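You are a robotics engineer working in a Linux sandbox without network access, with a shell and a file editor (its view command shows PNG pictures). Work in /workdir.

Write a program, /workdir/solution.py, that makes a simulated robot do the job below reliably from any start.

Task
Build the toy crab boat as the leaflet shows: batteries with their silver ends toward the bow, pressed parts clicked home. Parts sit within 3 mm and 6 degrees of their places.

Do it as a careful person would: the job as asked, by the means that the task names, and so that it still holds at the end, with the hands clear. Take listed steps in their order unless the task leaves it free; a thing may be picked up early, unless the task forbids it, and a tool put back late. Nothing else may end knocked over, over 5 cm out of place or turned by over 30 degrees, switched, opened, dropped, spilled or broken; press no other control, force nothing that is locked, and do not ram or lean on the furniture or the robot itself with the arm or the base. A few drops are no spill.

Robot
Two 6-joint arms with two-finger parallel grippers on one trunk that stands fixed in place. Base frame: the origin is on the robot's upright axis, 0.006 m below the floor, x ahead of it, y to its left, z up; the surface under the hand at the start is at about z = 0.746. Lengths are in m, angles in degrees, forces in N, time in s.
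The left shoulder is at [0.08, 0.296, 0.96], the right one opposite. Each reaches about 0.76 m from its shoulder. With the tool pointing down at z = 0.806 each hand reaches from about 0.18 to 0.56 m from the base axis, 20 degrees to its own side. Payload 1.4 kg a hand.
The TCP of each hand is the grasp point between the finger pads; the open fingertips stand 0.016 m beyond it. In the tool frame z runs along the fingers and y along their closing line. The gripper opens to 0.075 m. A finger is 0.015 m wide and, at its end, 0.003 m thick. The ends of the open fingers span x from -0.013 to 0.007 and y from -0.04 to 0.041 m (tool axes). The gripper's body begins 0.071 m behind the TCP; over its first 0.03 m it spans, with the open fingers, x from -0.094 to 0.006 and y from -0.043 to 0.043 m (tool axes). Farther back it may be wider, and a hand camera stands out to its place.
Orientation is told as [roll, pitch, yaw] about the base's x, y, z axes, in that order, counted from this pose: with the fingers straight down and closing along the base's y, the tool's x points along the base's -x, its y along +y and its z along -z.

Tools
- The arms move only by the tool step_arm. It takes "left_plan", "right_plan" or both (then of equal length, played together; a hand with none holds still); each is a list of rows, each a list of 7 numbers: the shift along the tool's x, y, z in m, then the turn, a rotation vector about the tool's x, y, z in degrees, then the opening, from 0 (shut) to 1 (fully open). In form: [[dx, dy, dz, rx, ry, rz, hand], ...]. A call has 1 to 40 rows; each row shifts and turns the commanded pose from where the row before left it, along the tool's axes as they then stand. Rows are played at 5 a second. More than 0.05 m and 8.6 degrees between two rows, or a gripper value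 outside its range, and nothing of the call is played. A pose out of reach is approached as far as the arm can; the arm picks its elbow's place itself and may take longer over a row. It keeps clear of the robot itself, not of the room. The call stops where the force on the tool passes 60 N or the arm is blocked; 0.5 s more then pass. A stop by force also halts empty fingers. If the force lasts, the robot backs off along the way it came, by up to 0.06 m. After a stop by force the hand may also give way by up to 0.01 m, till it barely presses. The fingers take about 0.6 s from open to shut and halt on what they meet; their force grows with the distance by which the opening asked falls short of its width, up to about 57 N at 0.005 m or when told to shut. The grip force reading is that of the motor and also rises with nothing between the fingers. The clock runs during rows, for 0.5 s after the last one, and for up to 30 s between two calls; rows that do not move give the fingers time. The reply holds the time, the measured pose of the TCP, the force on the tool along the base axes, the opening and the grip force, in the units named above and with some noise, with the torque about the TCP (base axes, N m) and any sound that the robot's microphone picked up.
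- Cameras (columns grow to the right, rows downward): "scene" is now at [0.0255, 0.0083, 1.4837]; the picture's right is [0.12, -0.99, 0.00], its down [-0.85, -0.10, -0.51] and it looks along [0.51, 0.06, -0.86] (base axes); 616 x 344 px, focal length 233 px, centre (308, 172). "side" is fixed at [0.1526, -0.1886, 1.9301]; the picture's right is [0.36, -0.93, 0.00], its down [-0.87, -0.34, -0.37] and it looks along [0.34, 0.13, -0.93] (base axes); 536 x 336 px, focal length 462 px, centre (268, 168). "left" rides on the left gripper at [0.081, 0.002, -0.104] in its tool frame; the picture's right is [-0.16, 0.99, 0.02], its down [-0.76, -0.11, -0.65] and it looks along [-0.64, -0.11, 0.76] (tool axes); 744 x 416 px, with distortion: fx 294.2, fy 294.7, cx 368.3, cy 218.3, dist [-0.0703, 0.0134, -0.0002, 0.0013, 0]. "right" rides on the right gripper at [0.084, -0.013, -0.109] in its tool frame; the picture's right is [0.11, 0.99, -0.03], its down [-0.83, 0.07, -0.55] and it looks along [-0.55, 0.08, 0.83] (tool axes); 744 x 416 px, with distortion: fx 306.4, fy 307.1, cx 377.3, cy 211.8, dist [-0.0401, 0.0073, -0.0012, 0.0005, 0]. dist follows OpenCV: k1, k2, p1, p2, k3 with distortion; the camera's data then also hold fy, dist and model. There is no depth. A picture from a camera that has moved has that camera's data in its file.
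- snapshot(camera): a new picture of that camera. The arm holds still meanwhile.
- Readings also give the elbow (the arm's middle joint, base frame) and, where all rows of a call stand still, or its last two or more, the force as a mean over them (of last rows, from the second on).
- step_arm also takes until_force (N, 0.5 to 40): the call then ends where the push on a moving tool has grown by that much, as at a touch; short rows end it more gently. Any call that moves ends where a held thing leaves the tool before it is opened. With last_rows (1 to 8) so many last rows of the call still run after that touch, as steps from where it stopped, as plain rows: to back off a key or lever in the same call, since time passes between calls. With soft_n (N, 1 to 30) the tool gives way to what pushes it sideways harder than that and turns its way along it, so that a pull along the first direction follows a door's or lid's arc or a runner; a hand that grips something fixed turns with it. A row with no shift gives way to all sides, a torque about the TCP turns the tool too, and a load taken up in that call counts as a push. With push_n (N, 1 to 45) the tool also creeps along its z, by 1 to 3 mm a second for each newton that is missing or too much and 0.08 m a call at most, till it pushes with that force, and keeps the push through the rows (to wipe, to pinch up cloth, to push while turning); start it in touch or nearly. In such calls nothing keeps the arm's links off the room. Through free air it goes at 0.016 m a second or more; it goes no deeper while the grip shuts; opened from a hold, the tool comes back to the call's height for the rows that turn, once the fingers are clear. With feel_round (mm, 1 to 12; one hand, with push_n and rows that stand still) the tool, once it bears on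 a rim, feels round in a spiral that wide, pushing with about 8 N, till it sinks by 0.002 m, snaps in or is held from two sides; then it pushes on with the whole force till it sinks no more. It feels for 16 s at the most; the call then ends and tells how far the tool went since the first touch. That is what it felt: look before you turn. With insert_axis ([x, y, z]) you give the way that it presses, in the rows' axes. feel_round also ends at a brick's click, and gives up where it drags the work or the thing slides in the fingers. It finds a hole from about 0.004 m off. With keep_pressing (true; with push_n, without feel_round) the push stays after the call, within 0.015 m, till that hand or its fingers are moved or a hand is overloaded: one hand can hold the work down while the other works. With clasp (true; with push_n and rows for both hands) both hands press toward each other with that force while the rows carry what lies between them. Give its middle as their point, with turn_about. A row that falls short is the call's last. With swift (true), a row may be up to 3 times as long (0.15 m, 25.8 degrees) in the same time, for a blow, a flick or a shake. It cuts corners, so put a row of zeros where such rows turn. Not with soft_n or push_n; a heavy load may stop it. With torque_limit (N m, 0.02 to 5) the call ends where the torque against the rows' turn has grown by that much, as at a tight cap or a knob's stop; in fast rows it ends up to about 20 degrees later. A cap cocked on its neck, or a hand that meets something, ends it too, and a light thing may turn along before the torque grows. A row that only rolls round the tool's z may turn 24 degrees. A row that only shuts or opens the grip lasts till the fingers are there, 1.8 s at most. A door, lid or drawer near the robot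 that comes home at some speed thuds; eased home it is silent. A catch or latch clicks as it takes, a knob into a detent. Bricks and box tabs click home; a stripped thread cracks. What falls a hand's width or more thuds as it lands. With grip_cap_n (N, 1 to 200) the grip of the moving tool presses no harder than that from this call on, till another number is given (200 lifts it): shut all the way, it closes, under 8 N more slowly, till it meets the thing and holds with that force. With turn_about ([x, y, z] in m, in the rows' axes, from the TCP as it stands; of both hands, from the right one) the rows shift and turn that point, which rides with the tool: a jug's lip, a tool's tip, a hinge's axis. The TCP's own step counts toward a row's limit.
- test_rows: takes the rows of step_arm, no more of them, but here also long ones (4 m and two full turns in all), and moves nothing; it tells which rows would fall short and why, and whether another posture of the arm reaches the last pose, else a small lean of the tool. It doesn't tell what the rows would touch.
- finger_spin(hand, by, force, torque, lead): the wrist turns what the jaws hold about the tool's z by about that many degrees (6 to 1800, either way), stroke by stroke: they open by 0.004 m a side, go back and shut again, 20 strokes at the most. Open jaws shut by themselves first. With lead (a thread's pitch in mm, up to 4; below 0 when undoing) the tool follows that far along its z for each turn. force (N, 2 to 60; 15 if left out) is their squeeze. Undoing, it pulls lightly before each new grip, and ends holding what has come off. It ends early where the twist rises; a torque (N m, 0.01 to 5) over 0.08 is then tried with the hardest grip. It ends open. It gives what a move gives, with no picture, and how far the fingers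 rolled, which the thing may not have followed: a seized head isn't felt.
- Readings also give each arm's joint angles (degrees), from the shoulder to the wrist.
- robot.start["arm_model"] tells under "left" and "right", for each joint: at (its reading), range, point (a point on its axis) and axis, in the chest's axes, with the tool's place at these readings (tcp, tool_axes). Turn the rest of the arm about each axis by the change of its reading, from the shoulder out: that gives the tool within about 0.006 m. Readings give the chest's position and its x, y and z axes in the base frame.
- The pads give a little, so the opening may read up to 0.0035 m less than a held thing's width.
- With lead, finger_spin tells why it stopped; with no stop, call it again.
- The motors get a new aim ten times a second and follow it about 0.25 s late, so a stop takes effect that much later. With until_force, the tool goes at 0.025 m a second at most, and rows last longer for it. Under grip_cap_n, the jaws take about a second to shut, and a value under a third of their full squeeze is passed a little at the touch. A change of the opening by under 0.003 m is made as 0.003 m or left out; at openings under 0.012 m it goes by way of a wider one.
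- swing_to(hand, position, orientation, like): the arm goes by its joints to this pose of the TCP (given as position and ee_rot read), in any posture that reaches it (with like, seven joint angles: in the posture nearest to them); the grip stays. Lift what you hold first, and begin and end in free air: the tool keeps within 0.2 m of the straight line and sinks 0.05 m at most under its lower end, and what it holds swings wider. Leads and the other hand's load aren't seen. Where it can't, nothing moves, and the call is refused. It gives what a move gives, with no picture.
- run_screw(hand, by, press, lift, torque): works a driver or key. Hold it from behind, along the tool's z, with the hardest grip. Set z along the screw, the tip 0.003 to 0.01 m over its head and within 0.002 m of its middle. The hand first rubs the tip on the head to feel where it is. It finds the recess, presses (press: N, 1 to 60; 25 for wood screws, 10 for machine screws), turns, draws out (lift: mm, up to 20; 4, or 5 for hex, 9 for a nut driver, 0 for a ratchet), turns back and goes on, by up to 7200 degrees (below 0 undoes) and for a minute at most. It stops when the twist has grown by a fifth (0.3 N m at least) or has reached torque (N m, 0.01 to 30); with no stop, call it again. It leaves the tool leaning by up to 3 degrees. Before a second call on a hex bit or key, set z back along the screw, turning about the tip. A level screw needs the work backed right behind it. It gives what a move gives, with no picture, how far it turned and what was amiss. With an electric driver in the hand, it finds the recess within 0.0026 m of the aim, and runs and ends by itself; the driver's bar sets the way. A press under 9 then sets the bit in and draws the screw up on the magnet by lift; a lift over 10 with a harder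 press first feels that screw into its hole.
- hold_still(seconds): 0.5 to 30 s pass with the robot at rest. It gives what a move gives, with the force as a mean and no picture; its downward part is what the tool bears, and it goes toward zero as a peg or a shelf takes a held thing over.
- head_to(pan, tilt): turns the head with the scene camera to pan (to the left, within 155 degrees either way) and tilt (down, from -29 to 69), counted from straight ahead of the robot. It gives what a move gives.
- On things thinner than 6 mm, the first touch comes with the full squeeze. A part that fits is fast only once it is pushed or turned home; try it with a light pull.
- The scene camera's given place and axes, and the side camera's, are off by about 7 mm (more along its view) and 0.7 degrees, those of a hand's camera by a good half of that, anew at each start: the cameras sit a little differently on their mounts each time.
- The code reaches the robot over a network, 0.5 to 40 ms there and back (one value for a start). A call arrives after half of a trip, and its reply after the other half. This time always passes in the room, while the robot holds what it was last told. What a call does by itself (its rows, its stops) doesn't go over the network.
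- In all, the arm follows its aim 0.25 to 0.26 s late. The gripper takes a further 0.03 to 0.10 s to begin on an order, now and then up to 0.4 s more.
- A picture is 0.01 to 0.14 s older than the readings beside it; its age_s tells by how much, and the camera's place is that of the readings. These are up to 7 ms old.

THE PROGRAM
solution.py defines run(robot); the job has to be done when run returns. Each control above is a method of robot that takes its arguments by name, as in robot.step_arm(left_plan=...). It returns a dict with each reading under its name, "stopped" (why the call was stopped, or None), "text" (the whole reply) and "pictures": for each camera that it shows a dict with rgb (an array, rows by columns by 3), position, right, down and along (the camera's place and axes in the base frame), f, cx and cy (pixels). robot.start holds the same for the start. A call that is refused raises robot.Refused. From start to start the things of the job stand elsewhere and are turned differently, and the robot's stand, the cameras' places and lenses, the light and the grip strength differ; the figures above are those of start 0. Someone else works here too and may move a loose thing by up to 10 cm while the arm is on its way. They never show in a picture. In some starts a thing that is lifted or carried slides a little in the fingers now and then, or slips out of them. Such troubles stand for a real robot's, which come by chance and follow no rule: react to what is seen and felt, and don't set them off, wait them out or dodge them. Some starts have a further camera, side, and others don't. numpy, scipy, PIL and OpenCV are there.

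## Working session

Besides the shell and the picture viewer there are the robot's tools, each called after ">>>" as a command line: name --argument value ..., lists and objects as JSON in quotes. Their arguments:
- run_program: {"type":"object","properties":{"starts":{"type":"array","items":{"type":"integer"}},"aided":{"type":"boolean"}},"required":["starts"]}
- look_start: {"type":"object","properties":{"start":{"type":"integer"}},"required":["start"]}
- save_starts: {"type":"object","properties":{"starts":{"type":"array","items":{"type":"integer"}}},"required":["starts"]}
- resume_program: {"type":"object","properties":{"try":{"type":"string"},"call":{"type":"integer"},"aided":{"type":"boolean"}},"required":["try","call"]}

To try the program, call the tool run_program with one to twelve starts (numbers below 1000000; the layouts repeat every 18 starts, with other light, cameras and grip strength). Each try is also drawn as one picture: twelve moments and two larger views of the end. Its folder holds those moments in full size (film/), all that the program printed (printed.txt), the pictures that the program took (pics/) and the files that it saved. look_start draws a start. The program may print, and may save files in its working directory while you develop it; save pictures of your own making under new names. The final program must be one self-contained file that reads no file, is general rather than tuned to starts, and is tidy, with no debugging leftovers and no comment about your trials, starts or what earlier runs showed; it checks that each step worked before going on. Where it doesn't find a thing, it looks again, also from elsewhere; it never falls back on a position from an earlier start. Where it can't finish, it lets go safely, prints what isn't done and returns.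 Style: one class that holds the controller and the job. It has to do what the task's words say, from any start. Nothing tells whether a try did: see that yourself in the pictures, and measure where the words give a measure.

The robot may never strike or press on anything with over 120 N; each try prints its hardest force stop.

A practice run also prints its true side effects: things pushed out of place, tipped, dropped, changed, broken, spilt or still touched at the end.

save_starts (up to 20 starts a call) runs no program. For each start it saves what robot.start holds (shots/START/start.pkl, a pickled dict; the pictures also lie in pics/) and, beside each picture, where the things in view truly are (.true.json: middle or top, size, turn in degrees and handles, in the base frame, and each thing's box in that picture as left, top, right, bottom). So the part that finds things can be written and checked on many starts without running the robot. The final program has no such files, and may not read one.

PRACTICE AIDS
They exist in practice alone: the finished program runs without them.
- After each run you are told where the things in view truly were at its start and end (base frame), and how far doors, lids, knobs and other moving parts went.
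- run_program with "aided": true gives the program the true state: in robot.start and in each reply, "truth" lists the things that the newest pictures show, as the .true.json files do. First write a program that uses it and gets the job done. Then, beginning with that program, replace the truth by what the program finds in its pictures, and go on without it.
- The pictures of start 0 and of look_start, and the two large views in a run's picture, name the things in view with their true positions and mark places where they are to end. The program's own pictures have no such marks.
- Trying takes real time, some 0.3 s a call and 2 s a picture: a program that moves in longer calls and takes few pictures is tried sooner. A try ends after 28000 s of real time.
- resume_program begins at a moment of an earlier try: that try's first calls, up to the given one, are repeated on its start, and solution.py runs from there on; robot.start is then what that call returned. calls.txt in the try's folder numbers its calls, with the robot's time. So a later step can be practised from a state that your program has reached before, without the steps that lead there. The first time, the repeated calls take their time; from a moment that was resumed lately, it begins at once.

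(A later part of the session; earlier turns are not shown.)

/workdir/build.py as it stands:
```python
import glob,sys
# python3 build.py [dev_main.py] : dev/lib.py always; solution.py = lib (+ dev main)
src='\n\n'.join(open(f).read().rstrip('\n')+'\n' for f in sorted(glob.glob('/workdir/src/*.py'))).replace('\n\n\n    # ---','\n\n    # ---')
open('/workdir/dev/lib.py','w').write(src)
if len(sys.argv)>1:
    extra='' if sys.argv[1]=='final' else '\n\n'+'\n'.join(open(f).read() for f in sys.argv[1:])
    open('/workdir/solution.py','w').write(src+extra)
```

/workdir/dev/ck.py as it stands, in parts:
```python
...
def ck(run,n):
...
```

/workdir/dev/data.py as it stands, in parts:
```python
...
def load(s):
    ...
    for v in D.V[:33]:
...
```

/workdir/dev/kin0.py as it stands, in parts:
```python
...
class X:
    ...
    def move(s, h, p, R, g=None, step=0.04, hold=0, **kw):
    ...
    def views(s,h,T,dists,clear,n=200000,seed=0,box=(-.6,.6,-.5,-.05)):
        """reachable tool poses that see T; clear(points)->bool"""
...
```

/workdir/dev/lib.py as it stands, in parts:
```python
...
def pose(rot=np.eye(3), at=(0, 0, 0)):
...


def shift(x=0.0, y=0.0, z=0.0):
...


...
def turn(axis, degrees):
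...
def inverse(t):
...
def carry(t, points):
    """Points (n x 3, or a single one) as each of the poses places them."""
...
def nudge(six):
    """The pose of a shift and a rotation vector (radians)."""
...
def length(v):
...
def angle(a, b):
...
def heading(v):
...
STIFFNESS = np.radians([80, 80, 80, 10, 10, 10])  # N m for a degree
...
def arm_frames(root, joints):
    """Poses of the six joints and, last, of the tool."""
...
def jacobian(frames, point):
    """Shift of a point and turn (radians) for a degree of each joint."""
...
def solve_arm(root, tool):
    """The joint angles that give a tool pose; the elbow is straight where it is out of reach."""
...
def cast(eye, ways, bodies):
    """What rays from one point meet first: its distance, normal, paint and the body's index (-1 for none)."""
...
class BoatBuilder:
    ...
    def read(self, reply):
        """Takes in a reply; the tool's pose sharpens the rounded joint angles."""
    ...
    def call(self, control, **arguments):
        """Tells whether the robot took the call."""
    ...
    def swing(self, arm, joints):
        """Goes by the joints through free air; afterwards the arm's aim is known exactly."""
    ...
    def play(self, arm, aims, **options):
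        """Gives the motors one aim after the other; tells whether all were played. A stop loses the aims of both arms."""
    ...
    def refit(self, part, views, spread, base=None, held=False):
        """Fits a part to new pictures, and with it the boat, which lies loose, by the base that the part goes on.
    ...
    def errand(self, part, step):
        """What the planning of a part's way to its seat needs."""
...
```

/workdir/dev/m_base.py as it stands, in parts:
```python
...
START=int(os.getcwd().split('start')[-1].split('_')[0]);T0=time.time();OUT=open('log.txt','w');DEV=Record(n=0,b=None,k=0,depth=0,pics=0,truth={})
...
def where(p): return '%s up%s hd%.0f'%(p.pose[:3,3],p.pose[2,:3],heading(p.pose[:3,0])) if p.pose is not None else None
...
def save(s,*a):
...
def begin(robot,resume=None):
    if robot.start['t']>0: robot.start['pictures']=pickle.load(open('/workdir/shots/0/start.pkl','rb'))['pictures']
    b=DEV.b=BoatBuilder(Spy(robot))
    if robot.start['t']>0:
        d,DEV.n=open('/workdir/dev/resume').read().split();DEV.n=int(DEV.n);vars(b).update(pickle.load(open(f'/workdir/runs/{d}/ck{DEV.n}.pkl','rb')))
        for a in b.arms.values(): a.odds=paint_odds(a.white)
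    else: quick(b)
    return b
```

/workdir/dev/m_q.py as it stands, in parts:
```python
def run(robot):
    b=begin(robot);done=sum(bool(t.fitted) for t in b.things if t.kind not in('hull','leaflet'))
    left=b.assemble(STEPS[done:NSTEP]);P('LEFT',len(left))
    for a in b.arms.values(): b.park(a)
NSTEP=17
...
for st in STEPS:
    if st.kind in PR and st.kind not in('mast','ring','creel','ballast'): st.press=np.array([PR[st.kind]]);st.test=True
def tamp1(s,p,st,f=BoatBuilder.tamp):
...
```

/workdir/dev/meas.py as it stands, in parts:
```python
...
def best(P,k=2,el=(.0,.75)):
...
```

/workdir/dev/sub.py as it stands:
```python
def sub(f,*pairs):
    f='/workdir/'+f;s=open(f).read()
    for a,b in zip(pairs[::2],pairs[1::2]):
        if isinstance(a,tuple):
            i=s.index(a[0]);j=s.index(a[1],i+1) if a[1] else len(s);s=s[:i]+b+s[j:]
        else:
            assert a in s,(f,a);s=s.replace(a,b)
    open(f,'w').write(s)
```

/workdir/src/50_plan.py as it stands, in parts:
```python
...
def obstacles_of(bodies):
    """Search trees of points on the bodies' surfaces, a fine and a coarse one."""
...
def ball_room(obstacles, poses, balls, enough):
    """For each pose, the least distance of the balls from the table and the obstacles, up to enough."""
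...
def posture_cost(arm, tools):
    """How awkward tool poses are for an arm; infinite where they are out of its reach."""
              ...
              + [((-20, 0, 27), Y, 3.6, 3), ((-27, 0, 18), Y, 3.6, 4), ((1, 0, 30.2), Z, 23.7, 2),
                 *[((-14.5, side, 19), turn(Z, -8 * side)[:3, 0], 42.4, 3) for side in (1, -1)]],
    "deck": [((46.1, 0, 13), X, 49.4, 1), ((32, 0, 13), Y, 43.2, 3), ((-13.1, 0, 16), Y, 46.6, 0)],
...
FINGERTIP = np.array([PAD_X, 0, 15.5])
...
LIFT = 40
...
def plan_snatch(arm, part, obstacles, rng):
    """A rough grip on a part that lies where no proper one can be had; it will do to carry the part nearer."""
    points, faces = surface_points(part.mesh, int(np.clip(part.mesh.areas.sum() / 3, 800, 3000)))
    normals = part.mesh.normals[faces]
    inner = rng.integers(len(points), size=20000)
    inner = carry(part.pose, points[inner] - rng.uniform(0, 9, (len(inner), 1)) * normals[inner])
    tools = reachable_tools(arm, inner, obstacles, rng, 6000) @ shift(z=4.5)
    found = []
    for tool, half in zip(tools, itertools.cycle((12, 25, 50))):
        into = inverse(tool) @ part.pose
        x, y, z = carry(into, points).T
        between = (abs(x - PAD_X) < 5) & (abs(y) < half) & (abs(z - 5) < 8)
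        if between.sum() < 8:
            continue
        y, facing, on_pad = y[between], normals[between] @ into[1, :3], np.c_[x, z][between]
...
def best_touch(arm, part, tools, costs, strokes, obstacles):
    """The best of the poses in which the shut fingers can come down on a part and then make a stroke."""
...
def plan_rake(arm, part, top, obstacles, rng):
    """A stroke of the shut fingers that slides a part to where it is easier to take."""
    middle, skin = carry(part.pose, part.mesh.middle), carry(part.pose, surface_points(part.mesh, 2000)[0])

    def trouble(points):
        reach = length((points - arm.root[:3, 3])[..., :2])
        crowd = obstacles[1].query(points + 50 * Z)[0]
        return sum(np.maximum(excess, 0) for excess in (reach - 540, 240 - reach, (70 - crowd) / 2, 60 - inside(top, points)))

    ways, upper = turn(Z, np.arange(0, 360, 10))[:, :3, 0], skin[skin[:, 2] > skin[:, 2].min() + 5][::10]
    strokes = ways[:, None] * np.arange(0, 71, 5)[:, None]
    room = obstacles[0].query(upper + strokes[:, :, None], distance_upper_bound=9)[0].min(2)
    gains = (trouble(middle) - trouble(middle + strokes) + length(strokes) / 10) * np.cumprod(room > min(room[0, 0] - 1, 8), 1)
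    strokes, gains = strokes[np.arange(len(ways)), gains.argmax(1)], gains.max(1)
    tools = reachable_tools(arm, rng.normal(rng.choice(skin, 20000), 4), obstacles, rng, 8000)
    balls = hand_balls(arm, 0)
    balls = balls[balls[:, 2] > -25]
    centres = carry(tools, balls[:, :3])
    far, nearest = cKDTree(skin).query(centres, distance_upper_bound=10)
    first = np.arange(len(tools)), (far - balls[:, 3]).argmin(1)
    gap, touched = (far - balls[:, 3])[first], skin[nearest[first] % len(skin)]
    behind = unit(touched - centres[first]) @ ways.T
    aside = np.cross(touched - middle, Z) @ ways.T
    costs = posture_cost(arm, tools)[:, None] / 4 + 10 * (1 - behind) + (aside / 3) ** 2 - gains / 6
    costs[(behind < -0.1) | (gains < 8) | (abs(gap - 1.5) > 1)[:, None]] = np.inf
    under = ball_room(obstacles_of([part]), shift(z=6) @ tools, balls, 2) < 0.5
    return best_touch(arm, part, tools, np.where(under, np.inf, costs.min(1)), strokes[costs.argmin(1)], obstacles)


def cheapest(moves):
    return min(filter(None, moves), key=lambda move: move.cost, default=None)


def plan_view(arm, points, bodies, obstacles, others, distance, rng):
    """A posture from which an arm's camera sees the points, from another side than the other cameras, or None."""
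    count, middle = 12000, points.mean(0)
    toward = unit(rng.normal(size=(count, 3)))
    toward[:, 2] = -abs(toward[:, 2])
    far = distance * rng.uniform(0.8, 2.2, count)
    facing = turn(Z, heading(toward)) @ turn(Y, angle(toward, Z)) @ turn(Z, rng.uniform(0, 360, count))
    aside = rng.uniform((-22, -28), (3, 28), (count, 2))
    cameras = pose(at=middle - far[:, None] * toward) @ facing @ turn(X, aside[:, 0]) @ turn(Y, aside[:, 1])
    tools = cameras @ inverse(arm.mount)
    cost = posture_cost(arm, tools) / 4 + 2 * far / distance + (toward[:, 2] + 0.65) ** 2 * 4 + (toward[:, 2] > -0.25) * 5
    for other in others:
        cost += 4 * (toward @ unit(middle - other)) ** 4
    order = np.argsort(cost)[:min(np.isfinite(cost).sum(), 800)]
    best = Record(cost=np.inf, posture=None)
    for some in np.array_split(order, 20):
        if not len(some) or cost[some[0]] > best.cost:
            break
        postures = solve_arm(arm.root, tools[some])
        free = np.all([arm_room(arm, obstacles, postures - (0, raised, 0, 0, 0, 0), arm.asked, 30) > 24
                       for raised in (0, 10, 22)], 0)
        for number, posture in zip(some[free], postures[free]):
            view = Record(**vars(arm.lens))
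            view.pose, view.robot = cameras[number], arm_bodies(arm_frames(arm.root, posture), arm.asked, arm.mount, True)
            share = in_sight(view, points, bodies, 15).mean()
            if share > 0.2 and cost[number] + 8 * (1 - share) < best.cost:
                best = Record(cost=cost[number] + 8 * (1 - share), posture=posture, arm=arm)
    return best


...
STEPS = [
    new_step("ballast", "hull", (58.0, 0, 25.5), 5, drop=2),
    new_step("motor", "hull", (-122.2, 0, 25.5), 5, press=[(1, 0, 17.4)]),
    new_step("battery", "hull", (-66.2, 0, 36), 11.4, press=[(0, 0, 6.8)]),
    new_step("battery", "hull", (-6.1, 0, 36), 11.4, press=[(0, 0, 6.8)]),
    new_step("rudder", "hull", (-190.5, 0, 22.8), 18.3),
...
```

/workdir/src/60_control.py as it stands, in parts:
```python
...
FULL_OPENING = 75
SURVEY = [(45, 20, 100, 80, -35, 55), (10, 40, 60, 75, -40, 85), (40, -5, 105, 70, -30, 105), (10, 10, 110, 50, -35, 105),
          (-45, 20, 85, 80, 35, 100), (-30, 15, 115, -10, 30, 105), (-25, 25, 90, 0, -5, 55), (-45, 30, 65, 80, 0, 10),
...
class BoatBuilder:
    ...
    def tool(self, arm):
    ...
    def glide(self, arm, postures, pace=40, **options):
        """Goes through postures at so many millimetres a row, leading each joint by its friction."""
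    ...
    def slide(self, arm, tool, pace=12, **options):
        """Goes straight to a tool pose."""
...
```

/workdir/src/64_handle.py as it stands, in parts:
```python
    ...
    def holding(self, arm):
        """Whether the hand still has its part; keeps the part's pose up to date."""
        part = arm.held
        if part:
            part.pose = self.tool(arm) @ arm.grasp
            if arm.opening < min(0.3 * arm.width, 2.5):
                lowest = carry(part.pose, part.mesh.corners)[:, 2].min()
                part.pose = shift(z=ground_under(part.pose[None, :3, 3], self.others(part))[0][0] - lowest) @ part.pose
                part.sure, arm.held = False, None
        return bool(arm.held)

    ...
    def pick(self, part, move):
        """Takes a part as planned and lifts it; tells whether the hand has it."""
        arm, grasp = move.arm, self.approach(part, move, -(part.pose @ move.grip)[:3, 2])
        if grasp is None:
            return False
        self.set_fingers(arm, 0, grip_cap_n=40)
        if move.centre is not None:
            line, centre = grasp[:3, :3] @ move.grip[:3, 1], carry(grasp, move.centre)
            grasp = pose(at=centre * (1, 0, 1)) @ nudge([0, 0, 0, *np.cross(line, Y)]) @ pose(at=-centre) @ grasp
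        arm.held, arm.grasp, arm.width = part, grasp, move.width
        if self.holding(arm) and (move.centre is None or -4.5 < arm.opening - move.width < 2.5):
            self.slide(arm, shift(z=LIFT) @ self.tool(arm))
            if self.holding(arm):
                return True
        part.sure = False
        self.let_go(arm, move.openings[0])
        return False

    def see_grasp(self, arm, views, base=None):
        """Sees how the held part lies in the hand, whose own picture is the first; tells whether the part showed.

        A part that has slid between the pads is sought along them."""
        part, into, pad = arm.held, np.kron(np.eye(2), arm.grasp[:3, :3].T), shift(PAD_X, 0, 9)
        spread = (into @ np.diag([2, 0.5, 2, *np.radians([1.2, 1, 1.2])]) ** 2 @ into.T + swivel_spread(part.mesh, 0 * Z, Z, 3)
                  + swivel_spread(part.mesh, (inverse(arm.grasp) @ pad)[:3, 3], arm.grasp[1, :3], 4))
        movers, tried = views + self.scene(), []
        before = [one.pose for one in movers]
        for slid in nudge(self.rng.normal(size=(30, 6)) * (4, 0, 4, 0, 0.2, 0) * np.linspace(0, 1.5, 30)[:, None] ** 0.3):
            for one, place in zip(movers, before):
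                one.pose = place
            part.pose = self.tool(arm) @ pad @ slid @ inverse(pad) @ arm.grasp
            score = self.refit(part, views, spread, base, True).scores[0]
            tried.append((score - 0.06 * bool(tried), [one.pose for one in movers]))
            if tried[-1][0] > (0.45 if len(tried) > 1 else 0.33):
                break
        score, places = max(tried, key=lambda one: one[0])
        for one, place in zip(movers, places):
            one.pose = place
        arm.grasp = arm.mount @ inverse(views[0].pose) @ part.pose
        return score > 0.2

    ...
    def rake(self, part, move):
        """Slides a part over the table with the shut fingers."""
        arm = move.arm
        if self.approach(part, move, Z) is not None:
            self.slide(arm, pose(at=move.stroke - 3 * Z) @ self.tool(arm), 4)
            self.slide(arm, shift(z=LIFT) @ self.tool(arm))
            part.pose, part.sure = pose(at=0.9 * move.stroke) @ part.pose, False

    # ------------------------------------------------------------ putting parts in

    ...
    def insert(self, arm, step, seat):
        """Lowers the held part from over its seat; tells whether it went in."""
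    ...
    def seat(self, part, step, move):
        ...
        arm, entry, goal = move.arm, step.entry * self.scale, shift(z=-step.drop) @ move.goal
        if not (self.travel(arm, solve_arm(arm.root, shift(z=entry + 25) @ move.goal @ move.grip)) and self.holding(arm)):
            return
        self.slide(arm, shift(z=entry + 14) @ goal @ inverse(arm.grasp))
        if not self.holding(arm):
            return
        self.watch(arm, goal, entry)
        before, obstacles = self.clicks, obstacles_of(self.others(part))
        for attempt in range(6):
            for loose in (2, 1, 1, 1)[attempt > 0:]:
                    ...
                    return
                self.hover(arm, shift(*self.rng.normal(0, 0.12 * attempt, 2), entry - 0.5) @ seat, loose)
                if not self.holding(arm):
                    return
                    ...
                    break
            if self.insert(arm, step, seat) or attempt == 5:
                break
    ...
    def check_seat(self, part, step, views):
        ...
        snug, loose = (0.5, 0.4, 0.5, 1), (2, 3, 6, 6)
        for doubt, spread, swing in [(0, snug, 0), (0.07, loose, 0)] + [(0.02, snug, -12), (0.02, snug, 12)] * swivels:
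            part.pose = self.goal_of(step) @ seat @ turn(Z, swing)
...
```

```bash
cd /workdir; cat > /tmp/e.py <<'EOF'
import sys;sys.path.insert(0,'/workdir/dev')
from sub import sub
sub('src/64_handle.py',
'arm.opening < min(0.3 * arm.width, 2.5)','arm.opening < min(arm.width - 4, 2.5)',
'arm.held, arm.grasp, arm.width = part, grasp, move.width','arm.held, arm.grasp, arm.first_grasp, arm.width = part, grasp, grasp, move.width',
('        for slid in nudge(self.rng','        return score > 0.2'),'''        slides = pad @ nudge(self.rng.normal(size=(20, 6)) * (4, 0, 4, 0, 0.2, 0)) @ inverse(pad)
        for doubt, grasp in [(0, arm.first_grasp), (0.05, arm.grasp)] + [(0.12, grasp) for grasp in slides @ arm.grasp]:
            for one, place in zip(movers, before):
                one.pose = place
            part.pose = self.tool(arm) @ grasp
            score = self.refit(part, views, spread if doubt else spread / 5, base, True).scores[0]
            tried.append((score - doubt, doubt, [one.pose for one in movers]))
            score, doubt, places = max(tried, key=lambda one: one[0])
            if len(tried) > 1 and score > 0.3:
                break
        for one, place in zip(movers, places):
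            one.pose = place
        arm.grasp = arm.mount @ inverse(views[0].pose) @ part.pose
        arm.first_grasp = arm.grasp if doubt else arm.first_grasp
''',
'for attempt in range(6):','for attempt, aside in enumerate(PROBES):',
'shift(*self.rng.normal(0, 0.12 * attempt, 2), entry - 0.5)','shift(*aside, entry - 0.5)',
'or attempt == 5:','or attempt == len(PROBES) - 1:',
'[(0.02, snug, -12), (0.02, snug, 12)] * swivels:','[(0.02, snug, way) for way in SWINGS] * swivels:\n            if abs(swing) > 15 and max(fit[0] for fit in fits) > 0.35:\n                break')
sub('src/60_control.py','SURVEY = ','''PROBES = [(0, 0), (0, 0), (0.8, 0), (-0.4, 0.7), (-0.4, -0.7), (-1.5, 0), (0.8, 1.3), (0.8, -1.3)]
SWINGS = [side * way for way in range(12, 90, 14) for side in (1, -1)]
SURVEY = ''')
sub('src/50_plan.py',
'((-14.5, side, 19), turn(Z, -8 * side)[:3, 0], 42.4, 3)','((-14.5, 1.7 * side, 19), turn(Z, -8 * side)[:3, 0], 42.4, 8)',
'rng.uniform(0.8, 2.2, count)','rng.triangular(0.8, 0.8, 3.5, count)',
'''    order = np.argsort(cost)[:min''','''    reached = np.isfinite(cost)
    for point in rng.choice(points, 12):
        cost[reached] += (cast(point, -toward[reached], bodies)[0] < far[reached]) * 8 / 12
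    order = np.argsort(cost)[:min''',
'if share > 0.2 and cost[number] + 8 * (1 - share) < best.cost:','if share > 0.2 and cost[number] + 4 * (1 - share) < best.cost:',
'cost=cost[number] + 8 * (1 - share)','cost=cost[number] + 4 * (1 - share)','* 8 / 12','/ 2',
'count, middle = 12000','count, middle = 20000',
('    costs = posture_cost(arm, tools)[:, None] / 4','def cheapest'),'''    share = np.ones_like(behind)
    if part.axis is not None and abs(part.pose[2, :3] @ part.axis) < 0.5:
        rolls = abs(ways @ part.pose[:3, :3] @ part.axis) < 0.9
        overhang = (carry(tools, FINGERTIP) - middle) @ ways.T
        share, gains = np.where(rolls, np.clip(1.6 * overhang / (length(strokes) + 1), 0, 1), 1), gains / (1 + rolls)
    costs = posture_cost(arm, tools)[:, None] / 4 + 6 * (1 - behind) + (aside / 3) ** 2 - 3 * np.sqrt(gains * share * abs(behind))
    costs[(behind < 0.05) | (gains * share < 3) | (abs(gap - 1) > 1)[:, None]] = np.inf
    costs[ball_room(obstacles_of([part]), shift(z=6) @ tools, balls, 2) < 0.5] = np.inf
    chosen = np.arange(len(tools)), costs.argmin(1)
    return best_touch(arm, part, tools, costs[chosen], strokes[chosen[1]] * share[chosen][:, None], obstacles)


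''','"""A stroke of the shut fingers that slides a part to where it is easier to take."""','"""A stroke of the shut fingers that brings a part to where it is easier to take; a round one rolls half as far."""',
'obstacles, rng, 6000) @','obstacles, rng, 15000) @')
sub('src/64_handle.py',
('            self.slide(arm, pose(at=move.stroke - 3 * Z)','    # ------------------------------------------------------------ putting'),'''            tools = pose(at=np.linspace(0, move.stroke, 8) - 7 * Z) @ self.tool(arm)
            self.glide(arm, solve_arm(arm.root, tools), 3)
            self.slide(arm, shift(z=LIFT) @ self.tool(arm))
            part.pose, part.sure = pose(at=0.7 * move.stroke) @ part.pose, False

''')
EOF
python3 /tmp/e.py; python3 build.py dev/m_base.py dev/m_q.py; cat > /tmp/p.py <<'EOF'
import sys;sys.path.insert(0,'/workdir/dev')
from ck import *
for r,n,k in(('025_start17',524,'battery'),('025_start11',304,'battery'),('025_start11',304,'drum')):
    b=ck(r,n);p=max([t for t in b.things if t.kind==k],key=lambda t:t.pose[0,3]);e=b.errand(p,STEPS[3]);print(p.pose[:3,3],heading(p.pose[:3,:3]@p.axis))
    for a in b.arms.values():
        t=time.time();s=plan_snatch(a,p,e.obstacles,b.rng);m=plan_rake(a,p,b.top,e.obstacles,b.rng)
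        print(' ',s and round(s.cost),m and '%.0f %s tip %s tilt %.0f %s'%(m.cost,m.stroke,carry(p.pose@m.grip,FINGERTIP)-p.pose[:3,3],angle((p.pose@m.grip)[:3,2],-Z),solve_arm(a.root,p.pose@m.grip)),round(time.time()-t))
EOF
python3 /tmp/p.py
```

```text
[678.3  23.    7.2] 112.03612363205241
  None 3 [-23.9  65.8   0. ] tip [-6.7 15.5 12. ] tilt 54 [-14.5  82.7  36.5  14.9 -31.1  10.9] 10
  None None 3
[ 724.4 -139.2    5.9] -107.3061364151055
  None None 1
  None 1 [-5.  -8.7  0. ] tip [15.7 23.9  4. ] tilt 56 [ 17.3  78.1  48.3   1.1 -19.4 -63. ] 6
[763.1  49.4  10.1] -67.83063919786295
  None -19 [-45.   53.6   0. ] tip [-8.7  4.9  8.8] tilt 55 [-16.9  88.6  29.7   7.6   2.7  89.3] 5
  None None 1
```

```bash
cd /workdir; python3 - <<'EOF'
import sys;sys.path.insert(0,'/workdir/dev')
from sub import sub
sub('dev/m_base.py',"d,DEV.n=open('/workdir/dev/resume').read().split();","d,DEV.n,DEV.steps=[l for l in open('/workdir/dev/resume') if '_start%d '%START in l][-1].split();","pics=0,","pics=0,steps=17,")
sub('dev/m_q.py','STEPS[done:NSTEP]','STEPS[done:done+int(DEV.steps)]',"not in('mast','ring','creel','ballast')","not in('mast','ring','creel','ballast','rudder')")
EOF
python3 build.py dev/m_base.py dev/m_q.py; echo "025_start14 177 1
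025_start17 524 1" > dev/resume
```

```text
(no output)
```

>>> resume_program --try "025_start14" --call 177 --aided true

```text
start 14: the program ran to its end; ended at 533 s after 137 calls; force stops 0; side effects: none; picture: runs/028_start14/film.png
truly, at the start (base frame, m): ballast bar middle [0.505, -0.33, 0.755], turned 43.0 degrees; toy creel middle [0.407, 0.25, 0.761], turned -125.0 degrees; toy creel middle [0.346, 0.171, 0.761], turned -41.0 degrees; fish hatch middle [0.569, -0.482, 0.758], turned 83.0 degrees; winch drum middle [0.606, 0.256, 0.759], turned -107.0 degrees; wheelhouse middle [0.769, -0.444, 0.769], turned 71.0 degrees; smoke stack middle [0.423, -0.4, 0.765], turned 73.0 degrees; boat mast middle [0.604, 0.446, 0.815], turned 121.0 degrees; life ring middle [0.644, -0.479, 0.752], turned -60.0 degrees; boat rudder middle [0.638, 0.113, 0.769], turned -82.0 degrees; battery middle [0.262, 0.088, 0.754], turned -7.0 degrees; battery middle [0.42, 0.143, 0.754], turned 30.0 degrees; boat motor middle [0.506, 0.444, 0.757], turned -114.0 degrees; boat deck middle [0.371, -0.185, 0.76], turned -86.0 degrees; cabin roof middle [0.377, 0.388, 0.759], turned 125.0 degrees; red side light middle [0.222, 0.285, 0.754], turned 62.0 degrees
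truly, at the end (base frame, m): ballast bar middle [0.567, -0.155, 0.782], turned 103.0 degrees; toy creel middle [0.407, 0.25, 0.761], turned -125.0 degrees; toy creel middle [0.346, 0.171, 0.761], turned -41.0 degrees; fish hatch middle [0.569, -0.482, 0.758], turned 83.0 degrees; winch drum middle [0.606, 0.256, 0.759], turned -107.0 degrees; wheelhouse middle [0.769, -0.444, 0.769], turned 71.0 degrees; smoke stack middle [0.423, -0.4, 0.765], turned 73.0 degrees; boat mast middle [0.604, 0.446, 0.815], turned 121.0 degrees; life ring middle [0.644, -0.479, 0.752], turned -60.0 degrees; boat rudder middle [0.638, 0.113, 0.769], turned -82.0 degrees; battery middle [0.262, 0.088, 0.754], turned -7.0 degrees; battery middle [0.42, 0.143, 0.754], turned 30.0 degrees; boat motor middle [0.526, 0.031, 0.783], turned -77.0 degrees; boat deck middle [0.371, -0.185, 0.76], turned -86.0 degrees; cabin roof middle [0.377, 0.388, 0.759], turned 125.0 degrees; green side light middle [0.429, -0.45, 0.754], turned 46.0 degrees
```

>>> resume_program --try "025_start17" --call 524 --aided true

```text
start 17: the program ran to its end; ended at 1454 s after 211 calls; force stops 0; side effects: none; picture: runs/029_start17/film.png
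truly, at the start (base frame, m): ballast bar middle [0.344, 0.305, 0.744], turned 72.0 degrees; toy creel middle [0.386, 0.221, 0.749], turned 130.0 degrees; toy creel middle [0.532, 0.28, 0.749], turned -47.0 degrees; fish hatch middle [0.504, 0.205, 0.746], turned -144.0 degrees; winch drum middle [0.694, 0.152, 0.747], turned 177.0 degrees; wheelhouse middle [0.678, -0.246, 0.758], turned 76.0 degrees; smoke stack middle [0.309, -0.137, 0.754], turned -141.0 degrees; boat mast middle [0.51, 0.24, 0.743], turned -130.0 degrees; life ring middle [0.528, -0.266, 0.741], turned -119.0 degrees; boat rudder middle [0.59, 0.312, 0.741], turned 101.0 degrees; battery middle [0.46, 0.399, 0.743], turned 62.0 degrees; battery middle [0.683, 0.037, 0.743], turned 113.0 degrees; boat motor middle [0.424, 0.313, 0.745], turned -66.0 degrees; boat deck middle [0.409, -0.083, 0.748], turned -92.0 degrees; cabin roof middle [0.46, -0.402, 0.748], turned -118.0 degrees; red side light middle [0.403, -0.316, 0.743], turned 42.0 degrees
truly, at the end (base frame, m): ballast bar middle [0.562, -0.139, 0.771], turned 89.0 degrees; toy creel middle [0.386, 0.221, 0.749], turned 130.0 degrees; toy creel middle [0.532, 0.28, 0.749], turned -47.0 degrees; fish hatch middle [0.504, 0.205, 0.746], turned -144.0 degrees; winch drum middle [0.342, 0.136, 0.747], turned 131.0 degrees; wheelhouse middle [0.678, -0.246, 0.758], turned 76.0 degrees; smoke stack middle [0.309, -0.137, 0.754], turned -141.0 degrees; boat mast middle [0.51, 0.24, 0.743], turned -130.0 degrees; life ring middle [0.528, -0.266, 0.741], turned -119.0 degrees; boat rudder middle [0.59, 0.312, 0.741], turned 101.0 degrees; battery middle [0.46, 0.399, 0.743], turned 62.0 degrees; battery middle [0.657, 0.031, 0.743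], turned 126.0 degrees; boat motor middle [0.566, 0.054, 0.774], turned -91.0 degrees; boat deck middle [0.409, -0.083, 0.748], turned -92.0 degrees; cabin roof middle [0.46, -0.402, 0.748], turned -118.0 degrees; green side light middle [0.586, -0.461, 0.743], turned -145.0 degrees
```

```bash
cd /workdir; dev/sm 028 029 | cut -c1-1300
```

```text
## 028_start14
177 motor: <177L c16 w30> 193:slid True 22 [3.2 5] 201:slid True 22 [0.3 1.4] x 217:slid True 2 [0.2 0.9] x 230:slid True 2 [0.2 1] x 242:slid True 22 [0.2 0.9] x 257:slid True 22 [0.1 1.1] x 271:slid True 2 [0.1 0.9] in PF[18] m[-1 1.1 0.3 0.1 -0.2 -1] 292:tamp !snap PT[40] m[0 0 0 0 -0 -0.] 
 313:LEFT 0 end 313 528 492
## 029_start17
524 battery: 524:RAKE battery left c0 [-24 66.] [678.3 23 7.2] up[0 0 1.] hd1 s14 s50 locT 553:RAKE battery left c-3 [-24 66.] [681.5 21.6 7] up[0 -0 1.] h s14 s50 locT 586:RAKE battery left c-3 [-19 52.] [676.6 20.5 7.5] up[0 0 1.]  s14 s50 locT 606:RAKE battery left c1 [-15 42.] [673.7 18.4 7] up[0 -0 1.] hd s14 locT 621:RAKE battery left c2 [-15 26.] [672.3 19.2 7.4] up[0 -0 1.]  s14 locT 636:RAKE battery left c2 [-14 38.] [672.7 20.2 7.3] up[0 0 1.] h s14 locT 651:RAKE battery left c4 [-10 17.] [669.3 24.7 7.5] up[0 0 1.] h 653:noappr locT 657:RAKE battery left c3 [-10 17.] [669.6 24.3 6.7] up[-0 -0 1.] s14 locT 671:RAKE battery left c2 [-10 17.] [668.3 24.7 7.1] up[0 0 1.] h 673:noappr locT 677:RAKE battery left c2 [-12 22.] [668.7 24.8 6.9] up[0 -0 1.]  s14 locT locT <700L c27 w18> 702:noappr nopick s14 locT locT <711L c21 w18> 729:slid True 2 [1.3 0.1] FAILED
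 734:LEFT 1 end 734 1451 1241
```

```bash
cd /workdir; cat > dev/pl <<'EOF'
#!/usr/bin/env python3
# pl RUN from to : joint moves and leads of each play
import sys,glob,numpy as np
np.set_printoptions(precision=2,suppress=True,linewidth=200)
f=lambda v,p=2:' '.join(('%.*f'%(p,x)).replace('0.','.') if abs(x)>.015 else '_' for x in v)
for l in open(glob.glob('/workdir/runs/*'+sys.argv[1])[-1]+'/plays.txt'):
    w=l.split();v=np.array(w[3:27],float).reshape(4,6)
    if int(sys.argv[2])<=int(w[0])<=int(sys.argv[3]): print(w[0],w[1][:4],w[2][0],'ask',f(v[3]-v[0],1),'|mv',f(v[2]-v[0]),'|left',f(v[3]-v[2],1))
EOF
chmod +x dev/pl; dev/lg 028_start14 185 285 | awk '!/refit/ || !s[$1]++' | cut -c1-130 | grep -v slid; dev/pl 028_start14 202 240
```

```text
187 picked True op 30.2 33.2
193 refit [26 50] [172 640] mv [2.9 1 0.2] 3.3 c [0.3 0.4 0.1] [-0.5 -0.5 -0.2] [1 0.9 -0.7]
199 settle 6 1.0
201 refit [28 44] [167 542] mv [0 0.4 0.3] 1.3 c [0.3 0.5 0.2] [-0.3 -0.5 -0.1] [0.2 0.3 -0.1]
211 settle 10 3.3
214 inserted False [-0.4 -0.6 3.8 0.3 2.5 0.2] entry 5.1
217 refit [33 41] [126 530] mv [-0.2 0.2 0.4] 2.1 c [0.2 0.4 0.1] [-0.2 -0.4 0] [0.1 0.3 0]
224 settle 7 1.3
227 inserted False [0.8 -0.9 3.8 -0.3 1.9 0.2] entry 5.1
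230 refit [34 40] [120 524] mv [-0.3 0.2 0.6] 1.1 c [0.2 0.4 0.2] [-0.3 -0.4 -0.1] [0.5 -0.4 -0.1]
237 settle 7 1.3
239 inserted False [3.3 2.5 5.8 1.6 1.2 -0.7] entry 5.1
242 refit [29 44] [162 535] mv [-0.1 0.3 0.3] 1.9 c [0.1 0.4 -0] [-0.2 -0.3 -0.1] [1.3 0 0.2]
252 settle 10 2.2
254 inserted False [2.4 1.4 5.3 0.7 1.2 0.3] entry 5.1
257 refit [28 44] [166 533] mv [-0.3 0.2 0.2] 1.3 c [0.1 0.4 -0.2] [-0.1 -0.4 0] [0 0.1 -0]
266 settle 9 1.2
268 inserted False [2.4 -1.2 5.2 0.9 1.3 0.4] entry 5.1
271 refit [37 42] [126 530] mv [-0.4 0.4 0.3] 0.9 c [-0.1 0.6 -0.1] [0.1 -0.5 -0] [0.3 -0.2 -0.1]
280 settle 9 1.4
282 inserted True [-0.5 -2.2 1.7 0.4 1 0.6] entry 5.1
202 sett l ask .3 .9 -1.3 -.4 .9 -1.2 |mv -.02 -.08 -.46 -.03 .49 -.41 |left .3 1.0 -.8 -.3 .5 -.8
203 sett l ask .3 1.0 1.0 -.3 -.8 -.4 |mv _ .06 .61 _ -.10 -.02 |left .3 1.0 .4 -.3 -.7 -.4
204 sett l ask .3 1.0 -1.3 -.3 -.9 -.8 |mv _ -.05 _ -.03 -.26 _ |left .3 1.0 -1.3 -.3 -.6 -.8
205 sett l ask .3 1.0 -1.4 -.3 -.5 -.9 |mv .02 _ _ _ -.04 -.07 |left .2 1.0 -1.4 -.3 -.5 -.9
206 sett l ask .2 1.0 -1.5 -.3 -.5 -.4 |mv _ _ -.71 _ .02 _ |left .2 1.0 -.8 -.3 -.5 -.4
207 sett l ask .2 1.0 1.0 -.3 -.5 .8 |mv -.05 .07 .57 -.10 _ .39 |left .3 .9 .5 -.2 -.5 .4
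208 sett l ask .3 .9 .5 -.2 .7 -1.4 |mv .02 _ .02 _ .08 -.74 |left .3 .9 .4 -.2 .6 -.6
209 sett l ask .3 .9 .4 -.2 .5 .6 |mv -.05 _ .51 .02 .17 .04 |left .3 .9 -.1 -.2 .4 .6
210 sett l ask .3 .9 -1.6 -.2 .4 .7 |mv _ .02 -1.12 -.03 .02 .20 |left .3 .9 -.5 -.2 .3 .5
211 sett l ask .3 -2.4 1.2 -.2 .3 .8 |mv .02 -.29 .83 .11 .02 .26 |left .3 -2.1 .3 -.3 .3 .6
212 bow l ask .3 2.2 .3 -.3 .3 .6 |mv .03 .26 .70 -.65 -.08 .12 |left .2 1.9 -.4 .4 .4 .4
213 push l ask .2 2.7 .0 .7 .3 .4 |mv -.02 .23 -.38 .30 _ -.02 |left .2 2.4 .4 .4 .3 .5
214 glid l ask .2 1.6 1.3 -1.5 .3 .5 |mv -.04 -.02 -.05 -.02 .05 .02 |left .2 1.6 1.4 -1.5 .2 .5
215 bow l ask .2 -2.5 1.4 -1.5 .2 .5 |mv .07 -.80 1.20 -.92 _ _ |left .2 -1.7 .2 -.6 .2 .5
218 sett l ask .2 -2.6 .2 -.6 .2 1.1 |mv -.02 -.72 .27 -.23 _ .21 |left .2 -1.9 -.1 -.4 .2 .9
219 sett l ask .2 -1.5 -.1 -.4 .7 1.2 |mv _ .03 .04 -.06 .21 .53 |left .2 -1.5 -.1 -.3 .5 .7
220 sett l ask .2 -1.5 -.1 -.3 -.8 -.9 |mv -.02 _ -.02 _ -.12 -.33 |left .2 -1.5 -.1 -.3 -.6 -.6
221 sett l ask .2 -1.5 -.1 -.3 -.5 -.8 |mv _ _ _ _ _ _ |left .2 -1.5 -.1 -.3 -.5 -.8
222 sett l ask .2 -1.5 -.1 -.3 -.5 .8 |mv _ _ _ _ -.02 .10 |left .2 -1.5 -.1 -.3 -.5 .7
223 sett l ask .2 -1.5 -.1 -.3 -.5 -.8 |mv .03 _ _ _ _ -.10 |left .2 -1.5 -.1 -.3 -.5 -.7
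224 sett l ask .2 -1.5 -.1 -.3 -.7 -.8 |mv -.03 _ _ _ _ _ |left .2 -1.5 -.1 -.3 -.8 -.8
225 bow l ask .2 2.3 -.1 -.3 -.8 -.8 |mv _ .74 -.08 _ -.27 -.40 |left .2 1.6 -.1 -.3 -.5 -.4
226 push l ask .2 2.3 .4 .1 -.6 -.4 |mv -.02 .07 _ _ -.05 -.13 |left .2 2.2 .4 .0 -.6 -.3
227 glid l ask .2 1.6 1.3 -1.5 -.5 -.3 |mv -.03 _ -.02 -.02 .04 .06 |left .2 1.6 1.3 -1.5 -.5 -.3
228 bow l ask .2 -2.5 1.3 -1.5 -.5 -.3 |mv .08 -.86 1.35 -1.06 _ -.11 |left .1 -1.6 _ -.4 -.5 -.2
231 sett l ask .1 -2.4 -1.3 -.4 .7 -.2 |mv -.04 -.13 -.15 -.03 .31 -.02 |left .2 -2.3 -1.2 -.4 .4 -.2
232 sett l ask .2 -2.5 -1.3 -.4 .6 .8 |mv .04 -.29 -.19 _ .19 .11 |left .2 -2.3 -1.1 -.4 .4 .7
233 sett l ask .2 -1.5 -.9 -.4 -.9 1.1 |mv _ .03 -1.31 _ -.18 .50 |left .1 -1.5 .4 -.4 -.7 .6
234 sett l ask .1 -1.5 1.8 -.4 -.9 -1.2 |mv _ -.03 1.75 -.14 -.22 -.51 |left .2 -1.5 .1 -.2 -.7 -.7
235 sett l ask .2 -1.5 -1.3 -.2 -.5 -1.1 |mv .02 -.02 -.02 _ -.09 -.21 |left .1 -1.5 -1.3 -.2 -.4 -.8
236 sett l ask .1 -1.5 -1.4 -.2 -.4 -.9 |mv _ _ -.02 _ _ _ |left .1 -1.5 -1.4 -.2 -.4 -.9
237 sett l ask .1 -1.5 -1.5 -.2 -.4 -1.0 |mv .02 _ -.24 -.05 -.02 -.48 |left .1 -1.5 -1.3 -.2 -.4 -.5
238 bow l ask .1 2.3 -1.3 -.2 -.4 -.5 |mv -.04 .62 -.25 -.04 .04 _ |left .2 1.7 -1.0 -.1 -.4 -.5
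239 push l ask .1 2.4 -.6 .3 -.5 -.5 |mv -.07 .28 -.41 _ _ -.03 |left .2 2.2 -.2 .3 -.5 -.5
240 bow l ask .2 -2.5 -.2 .3 -.5 -.5 |mv .07 -.24 -.10 .31 -.02 _ |left .1 -2.2 -.1 -.0 -.5 -.5
```

```bash
cd /workdir; cat > /tmp/p.py <<'EOF'
import sys;sys.path.insert(0,'/workdir/dev')
from ck import *
for l in open('/workdir/runs/028_start14/plays.txt'):
    w=l.split();v=np.array(w[3:27],float).reshape(4,6);F=np.array(w[27:30],float)
    if 202<=int(w[0])<=212 or 228<=int(w[0])<=237:
        fr=arm_frames(np.eye(4),v[2]);J=np.degrees(jacobian(fr,fr[6,:3,3]));J[:3]/=1000
        p=-np.linalg.solve(J.T,STIFFNESS*(v[3]-v[2]))[:3];r=fr[0,:3,:3]
        print(w[0],(v[3]-v[2])[1:4],(v[2]-v[0])[2].round(2),p@r,F@r)
EOF
python3 /tmp/p.py
```

```text
202 [ 1.  -0.8 -0.3] -0.46 [-26.   -0.2  -2.1] [-5.8  0.4 -1.5]
203 [ 1.   0.4 -0.3] 0.61 [-1.5 -0.9  2.6] [ 1.5 -0.3  1.7]
204 [ 1.  -1.3 -0.3] -0.01 [-33.7  -0.1  -3.6] [-6.1 -0.4 -0.4]
205 [ 1.  -1.4 -0.3] 0.0 [-36.7   0.1  -4.2] [-4.5  0.2 -0.9]
206 [ 1.  -0.8 -0.3] -0.71 [-25.6  -0.1  -2.2] [-6.5  0.2 -1.2]
207 [ 0.9  0.5 -0.2] 0.57 [-0.1 -0.7  2.7] [-0.7  0.2  0.7]
208 [ 0.9  0.4 -0.2] 0.02 [-0.4 -0.8  2.7] [-1.6 -0.3  0.6]
209 [ 0.9 -0.1 -0.2] 0.51 [-9.9 -0.3  0.9] [0.4 0.  0.3]
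210 [ 0.9 -0.5 -0.2] -1.12 [-19.    0.   -1.1] [-6.8  0.1 -0.7]
211 [-2.1  0.3 -0.3] 0.83 [27.  -1.3 -0.6] [ 7.3  0.3 -0.3]
212 [ 1.9 -0.4  0.4] 0.7 [-25.6   0.3   0.6] [-2.5 -0.3  2.8]
228 [-1.6 -0.  -0.4] 1.35 [14.9 -1.  -1.7] [ 6.1 -0.3  0.3]
231 [-2.3 -1.2 -0.4] -0.15 [ 0.6 -0.5 -6.3] [-0.2 -0.7 -1.6]
232 [-2.3 -1.1 -0.4] -0.19 [ 2.  -0.2 -6. ] [ 1.3  0.7 -1.6]
233 [-1.5  0.4 -0.4] -1.31 [22.  -0.9  0.4] [-0.2  0.2 -1. ]
234 [-1.5  0.1 -0.2] 1.75 [14.5 -1.1 -1.3] [ 2.6 -0.  -0.4]
235 [-1.5 -1.3 -0.2] -0.02 [-9.3 -0.4 -6. ] [-1.6  0.3 -2. ]
236 [-1.5 -1.4 -0.2] -0.02 [-11.4  -0.3  -6.4] [-1.   0.8 -2.4]
237 [-1.5 -1.3 -0.2] -0.24 [-9.2 -0.2 -6. ] [-1.  -0.4 -3. ]
```

```bash
cd /workdir; cat > dev/m_t.py <<'EOF'
def run(robot):
    b=begin(robot);a=b.arms['left'];q=np.array([-20,50,42,58,14,46.]);b.play(a,[q]*4);D=[]
    for mode in ('play','swing','long'):
        for i in range(50):
            aim=q+b.rng.uniform(-1,1,6)*(.3,1,.45,.4,.4,.4)*(b.rng.random(6)<.6);t=b.reply['t']
            if mode=='swing': b.swing(a,aim)
            else: b.play(a,[aim]*(2 if mode=='play' else 8))
            dt=b.reply['t']-t;b.call('hold_still',seconds=2);D.append([*aim,*a.joints,*a.force,*b.reply['left_torque'],dt])
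    np.save('D.npy',D)
EOF
python3 build.py dev/m_base.py dev/m_t.py
```

```text
(no output)
```

>>> run_program --starts '[14]' --aided true

```text
start 14: the program ran to its end; ended at 576 s after 303 calls; force stops 0; side effects: none; picture: runs/030_start14/film.png
truly, at the start (base frame, m): ballast bar middle [0.505, -0.33, 0.755], turned 43.0 degrees; toy creel middle [0.407, 0.25, 0.761], turned -125.0 degrees; toy creel middle [0.346, 0.171, 0.761], turned -41.0 degrees; fish hatch middle [0.569, -0.482, 0.758], turned 83.0 degrees; winch drum middle [0.606, 0.256, 0.759], turned -107.0 degrees; wheelhouse middle [0.769, -0.444, 0.769], turned 71.0 degrees; smoke stack middle [0.423, -0.4, 0.765], turned 73.0 degrees; boat mast middle [0.604, 0.446, 0.815], turned 121.0 degrees; life ring middle [0.644, -0.479, 0.752], turned -60.0 degrees; boat rudder middle [0.638, 0.113, 0.769], turned -82.0 degrees; battery middle [0.262, 0.088, 0.754], turned -7.0 degrees; battery middle [0.42, 0.143, 0.754], turned 30.0 degrees; boat motor middle [0.506, 0.444, 0.757], turned -114.0 degrees; boat deck middle [0.371, -0.185, 0.76], turned -86.0 degrees; cabin roof middle [0.377, 0.388, 0.759], turned 125.0 degrees; red side light middle [0.222, 0.285, 0.754], turned 62.0 degrees
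truly, at the end (base frame, m): ballast bar middle [0.505, -0.33, 0.755], turned 43.0 degrees; toy creel middle [0.407, 0.25, 0.761], turned -125.0 degrees; toy creel middle [0.346, 0.171, 0.761], turned -41.0 degrees; fish hatch middle [0.569, -0.482, 0.758], turned 83.0 degrees; winch drum middle [0.606, 0.256, 0.759], turned -107.0 degrees; wheelhouse middle [0.769, -0.444, 0.769], turned 71.0 degrees; smoke stack middle [0.423, -0.4, 0.765], turned 73.0 degrees; boat mast middle [0.604, 0.446, 0.815], turned 121.0 degrees; life ring middle [0.644, -0.479, 0.752], turned -60.0 degrees; boat rudder middle [0.638, 0.113, 0.769], turned -82.0 degrees; battery middle [0.262, 0.088, 0.754], turned -7.0 degrees; battery middle [0.42, 0.143, 0.754], turned 30.0 degrees; boat motor middle [0.506, 0.444, 0.757], turned -114.0 degrees; boat deck middle [0.371, -0.185, 0.76], turned -86.0 degrees; cabin roof middle [0.377, 0.388, 0.759], turned 125.0 degrees; red side light middle [0.222, 0.285, 0.754], turned 62.0 degrees
```

```bash
cd /workdir; cat > /tmp/p.py <<'EOF'
import sys;sys.path.insert(0,'/workdir/dev')
from ck import *
np.set_printoptions(precision=3)
for D in np.load('/workdir/runs/030_start14/D.npy').reshape(3,50,-1):
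    A=np.c_[D[:,:6]-D[:,6:12],np.ones(50)];c=np.linalg.lstsq(A,D[:,12:18],rcond=None)[0]
    print((D[:,12:18]-A@c).std(0),'moved',np.diff(D[:,6:12],axis=0).std(0),D[:,-1].mean());print(c[1],c[2])
EOF
python3 /tmp/p.py
```

```text
[2.467 1.118 1.231 0.022 0.027 0.021] moved [0.064 0.069 0.32  0.089 0.045 0.051] 0.9420000000000002
[-1.501  0.633  0.053 -0.003 -0.003  0.007] [ 0.552 -0.365  0.673 -0.004 -0.02  -0.009]
[2.627 1.102 1.298 0.022 0.03  0.02 ] moved [0.084 0.031 0.135 0.051 0.061 0.035] 0.7440000000000009
[-1.149  0.458  0.181  0.002  0.004 -0.001] [ 3.266 -1.62   1.922  0.007 -0.026 -0.009]
[2.106 0.971 1.065 0.017 0.027 0.02 ] moved [0.08  0.042 0.233 0.052 0.045 0.026] 2.126000000000006
[-1.37   0.53   0.393  0.009  0.011  0.   ] [ 0.796 -0.373  0.494 -0.008 -0.009 -0.006]
```

```bash
cd /workdir; cat > /tmp/p.py <<'EOF'
import sys;sys.path.insert(0,'/workdir/dev')
from ck import *
np.set_printoptions(precision=2)
DD=np.load('/workdir/runs/030_start14/D.npy').reshape(3,50,-1);q=np.array([-20,50,42,58,14,46.])
for i in range(24):
    print(*['%5.2f %5.2f %5.2f >%5.2f %5.2f %5.2f F%5.1f |'%(*(D[i,:6]-q)[1:4],*(D[i,6:12]-q)[1:4],D[i,12:15]@turn(Z,-20)[:3,0]) for D in DD])
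EOF
python3 /tmp/p.py
```

```text
 0.00 -0.41  0.00 >-1.13  0.02  0.94 F -4.4 |  0.00  0.16  0.13 >-0.35  0.21  0.29 F  3.9 | -0.25  0.18 -0.15 >-0.37 -0.17 -0.01 F  1.3 |
-0.93  0.21 -0.26 >-1.15 -0.04  0.68 F  1.2 |  0.00  0.00 -0.10 >-0.39  0.28  0.26 F -5.2 |  0.21 -0.42 -0.00 >-0.40 -0.07 -0.08 F -2.2 |
-0.23  0.45  0.00 >-1.11  0.02  0.52 F -0.9 |  0.00  0.17 -0.12 >-0.36  0.39  0.08 F  2.9 |  0.39 -0.06  0.27 >-0.33 -0.18  0.02 F  0.2 |
 0.78  0.39  0.00 >-1.02  0.10  0.49 F -1.0 | -0.07  0.00  0.00 >-0.37  0.44  0.12 F -0.1 | -0.61 -0.21 -0.37 >-0.41 -0.11 -0.03 F -3.3 |
 0.67  0.26  0.00 >-0.61  0.09  0.49 F  0.6 |  0.00 -0.01 -0.02 >-0.37  0.42  0.11 F  2.7 | -0.95  0.00 -0.29 >-0.40 -0.21 -0.01 F -1.4 |
 0.00 -0.37  0.06 >-0.66  0.11  0.39 F  0.7 | -0.86  0.25 -0.02 >-0.43  0.47  0.09 F -4.9 |  0.00 -0.01  0.23 >-0.36  0.51 -0.00 F -2.9 |
 0.91  0.00 -0.06 >-0.62  0.69  0.01 F -6.5 |  0.00 -0.39 -0.38 >-0.40  0.39  0.08 F -2.6 | -0.99  0.00  0.00 >-0.41  0.23  0.04 F -0.4 |
 0.00  0.19  0.00 >-0.62  0.59  0.02 F -4.2 | -0.83  0.21  0.00 >-0.40  0.34  0.04 F -2.7 |  0.17 -0.36  0.00 >-0.38  0.28 -0.02 F -1.8 |
 0.00  0.35  0.26 >-0.61  0.31  0.11 F -6.0 | -0.13  0.43 -0.06 >-0.36  0.33  0.10 F  2.2 |  0.00  0.32  0.29 >-0.34  0.40  0.03 F  3.7 |
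 0.46  0.00 -0.38 >-0.44 -0.27  0.07 F -5.0 |  0.00  0.00  0.00 >-0.37  0.39  0.07 F -4.3 |  0.03 -0.11  0.31 >-0.36  0.42  0.00 F -0.4 |
-0.14  0.42  0.05 >-0.42  0.20  0.12 F  3.3 |  0.23 -0.21 -0.09 >-0.41  0.16  0.07 F -6.1 | -0.55 -0.38  0.00 >-0.39  0.39 -0.00 F  1.8 |
 0.12 -0.19 -0.07 >-0.45  0.27  0.09 F -3.1 |  0.00  0.43 -0.06 >-0.40  0.11  0.10 F -0.3 |  0.10 -0.10  0.19 >-0.34  0.45  0.02 F -1.0 |
 0.82 -0.41  0.00 >-0.40  0.29  0.07 F -5.5 |  0.00  0.00  0.00 >-0.35 -0.00  0.06 F  2.4 | -0.72  0.28 -0.13 >-0.40  0.43  0.03 F -1.9 |
 0.00  0.00 -0.35 >-0.41  0.18  0.10 F -0.0 |  0.00  0.21  0.00 >-0.35  0.01  0.09 F  1.2 |  0.56  0.00  0.00 >-0.34  0.47 -0.01 F -4.4 |
 0.00  0.00  0.00 >-0.44  0.26  0.08 F -3.9 | -0.61  0.00  0.08 >-0.39  0.00  0.10 F  3.9 |  0.00  0.00  0.37 >-0.37  0.42  0.00 F  0.9 |
 0.00 -0.32  0.14 >-0.43 -0.23  0.07 F -5.8 | -0.98  0.39 -0.21 >-0.39 -0.00  0.09 F  1.2 | -0.04  0.20  0.00 >-0.37  0.42 -0.00 F -1.2 |
-0.82  0.43  0.06 >-0.43  0.02  0.14 F  3.1 |  0.00  0.00  0.00 >-0.39  0.29  0.08 F  0.1 |  0.00  0.00  0.40 >-0.34  0.41  0.02 F  3.1 |
 0.20  0.42  0.00 >-0.38  0.44  0.13 F  2.7 | -0.85  0.00 -0.14 >-0.41  0.24  0.05 F  0.2 |  0.00  0.00  0.00 >-0.38  0.31 -0.00 F -5.2 |
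-0.06  0.00  0.00 >-0.43  0.50  0.10 F  1.1 |  0.00  0.00  0.31 >-0.37  0.61  0.08 F  2.5 |  0.00  0.13  0.00 >-0.38  0.28 -0.02 F -1.3 |
-0.36  0.19  0.00 >-0.44  0.49  0.11 F  0.7 |  0.00  0.29  0.32 >-0.37  0.59  0.07 F  2.9 |  0.00  0.00 -0.38 >-0.40  0.28 -0.02 F -5.3 |
 0.00  0.27  0.00 >-0.41  0.51  0.13 F -3.3 |  0.00 -0.19  0.00 >-0.40  0.69 -0.01 F -3.4 | -0.98 -0.28  0.38 >-0.43  0.08  0.01 F -2.1 |
 0.00  0.00 -0.06 >-0.41 -0.83  0.28 F  2.1 | -0.35  0.32  0.00 >-0.38  0.59  0.08 F  0.9 | -0.89  0.45  0.00 >-0.39  0.11  0.01 F  0.2 |
 0.00  0.04  0.00 >-0.41 -0.22  0.30 F  0.8 |  0.00  0.04  0.16 >-0.39  0.31  0.02 F -5.3 |  0.00  0.12  0.36 >-0.38  0.12  0.00 F  2.9 |
-0.15  0.00  0.00 >-0.42 -0.20  0.32 F -1.4 |  0.00  0.03 -0.10 >-0.39  0.31  0.00 F -5.5 | -0.83  0.33  0.00 >-0.41  0.08  0.07 F -4.0 |
```

```bash
cd /workdir; cat > dev/m_t.py <<'EOF'
def run(robot):
    b=begin(robot);a=b.arms['left'];D=[]
    for q in ([-20,50,42,58,14,46.],[-20,50,30,58,14,46.]):
      b.play(a,[q]*4)
      for mode in range(4):
        for i in range(30):
            if mode==0: b.swing(a,q)
            elif mode==1: b.play(a,[q]*2)
            elif mode==2: b.call('hold_still',seconds=.5)
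            else: b.swing(a,q+np.array([0,0,(abs((i+7)%28-14)-7)*.2,0,0,0]))
            D.append([*a.aim-q,*a.joints-q,*a.force,*b.reply['left_torque']])
    np.save('D.npy',D)
EOF
python3 build.py dev/m_base.py dev/m_t.py
```

```text
(no output)
```

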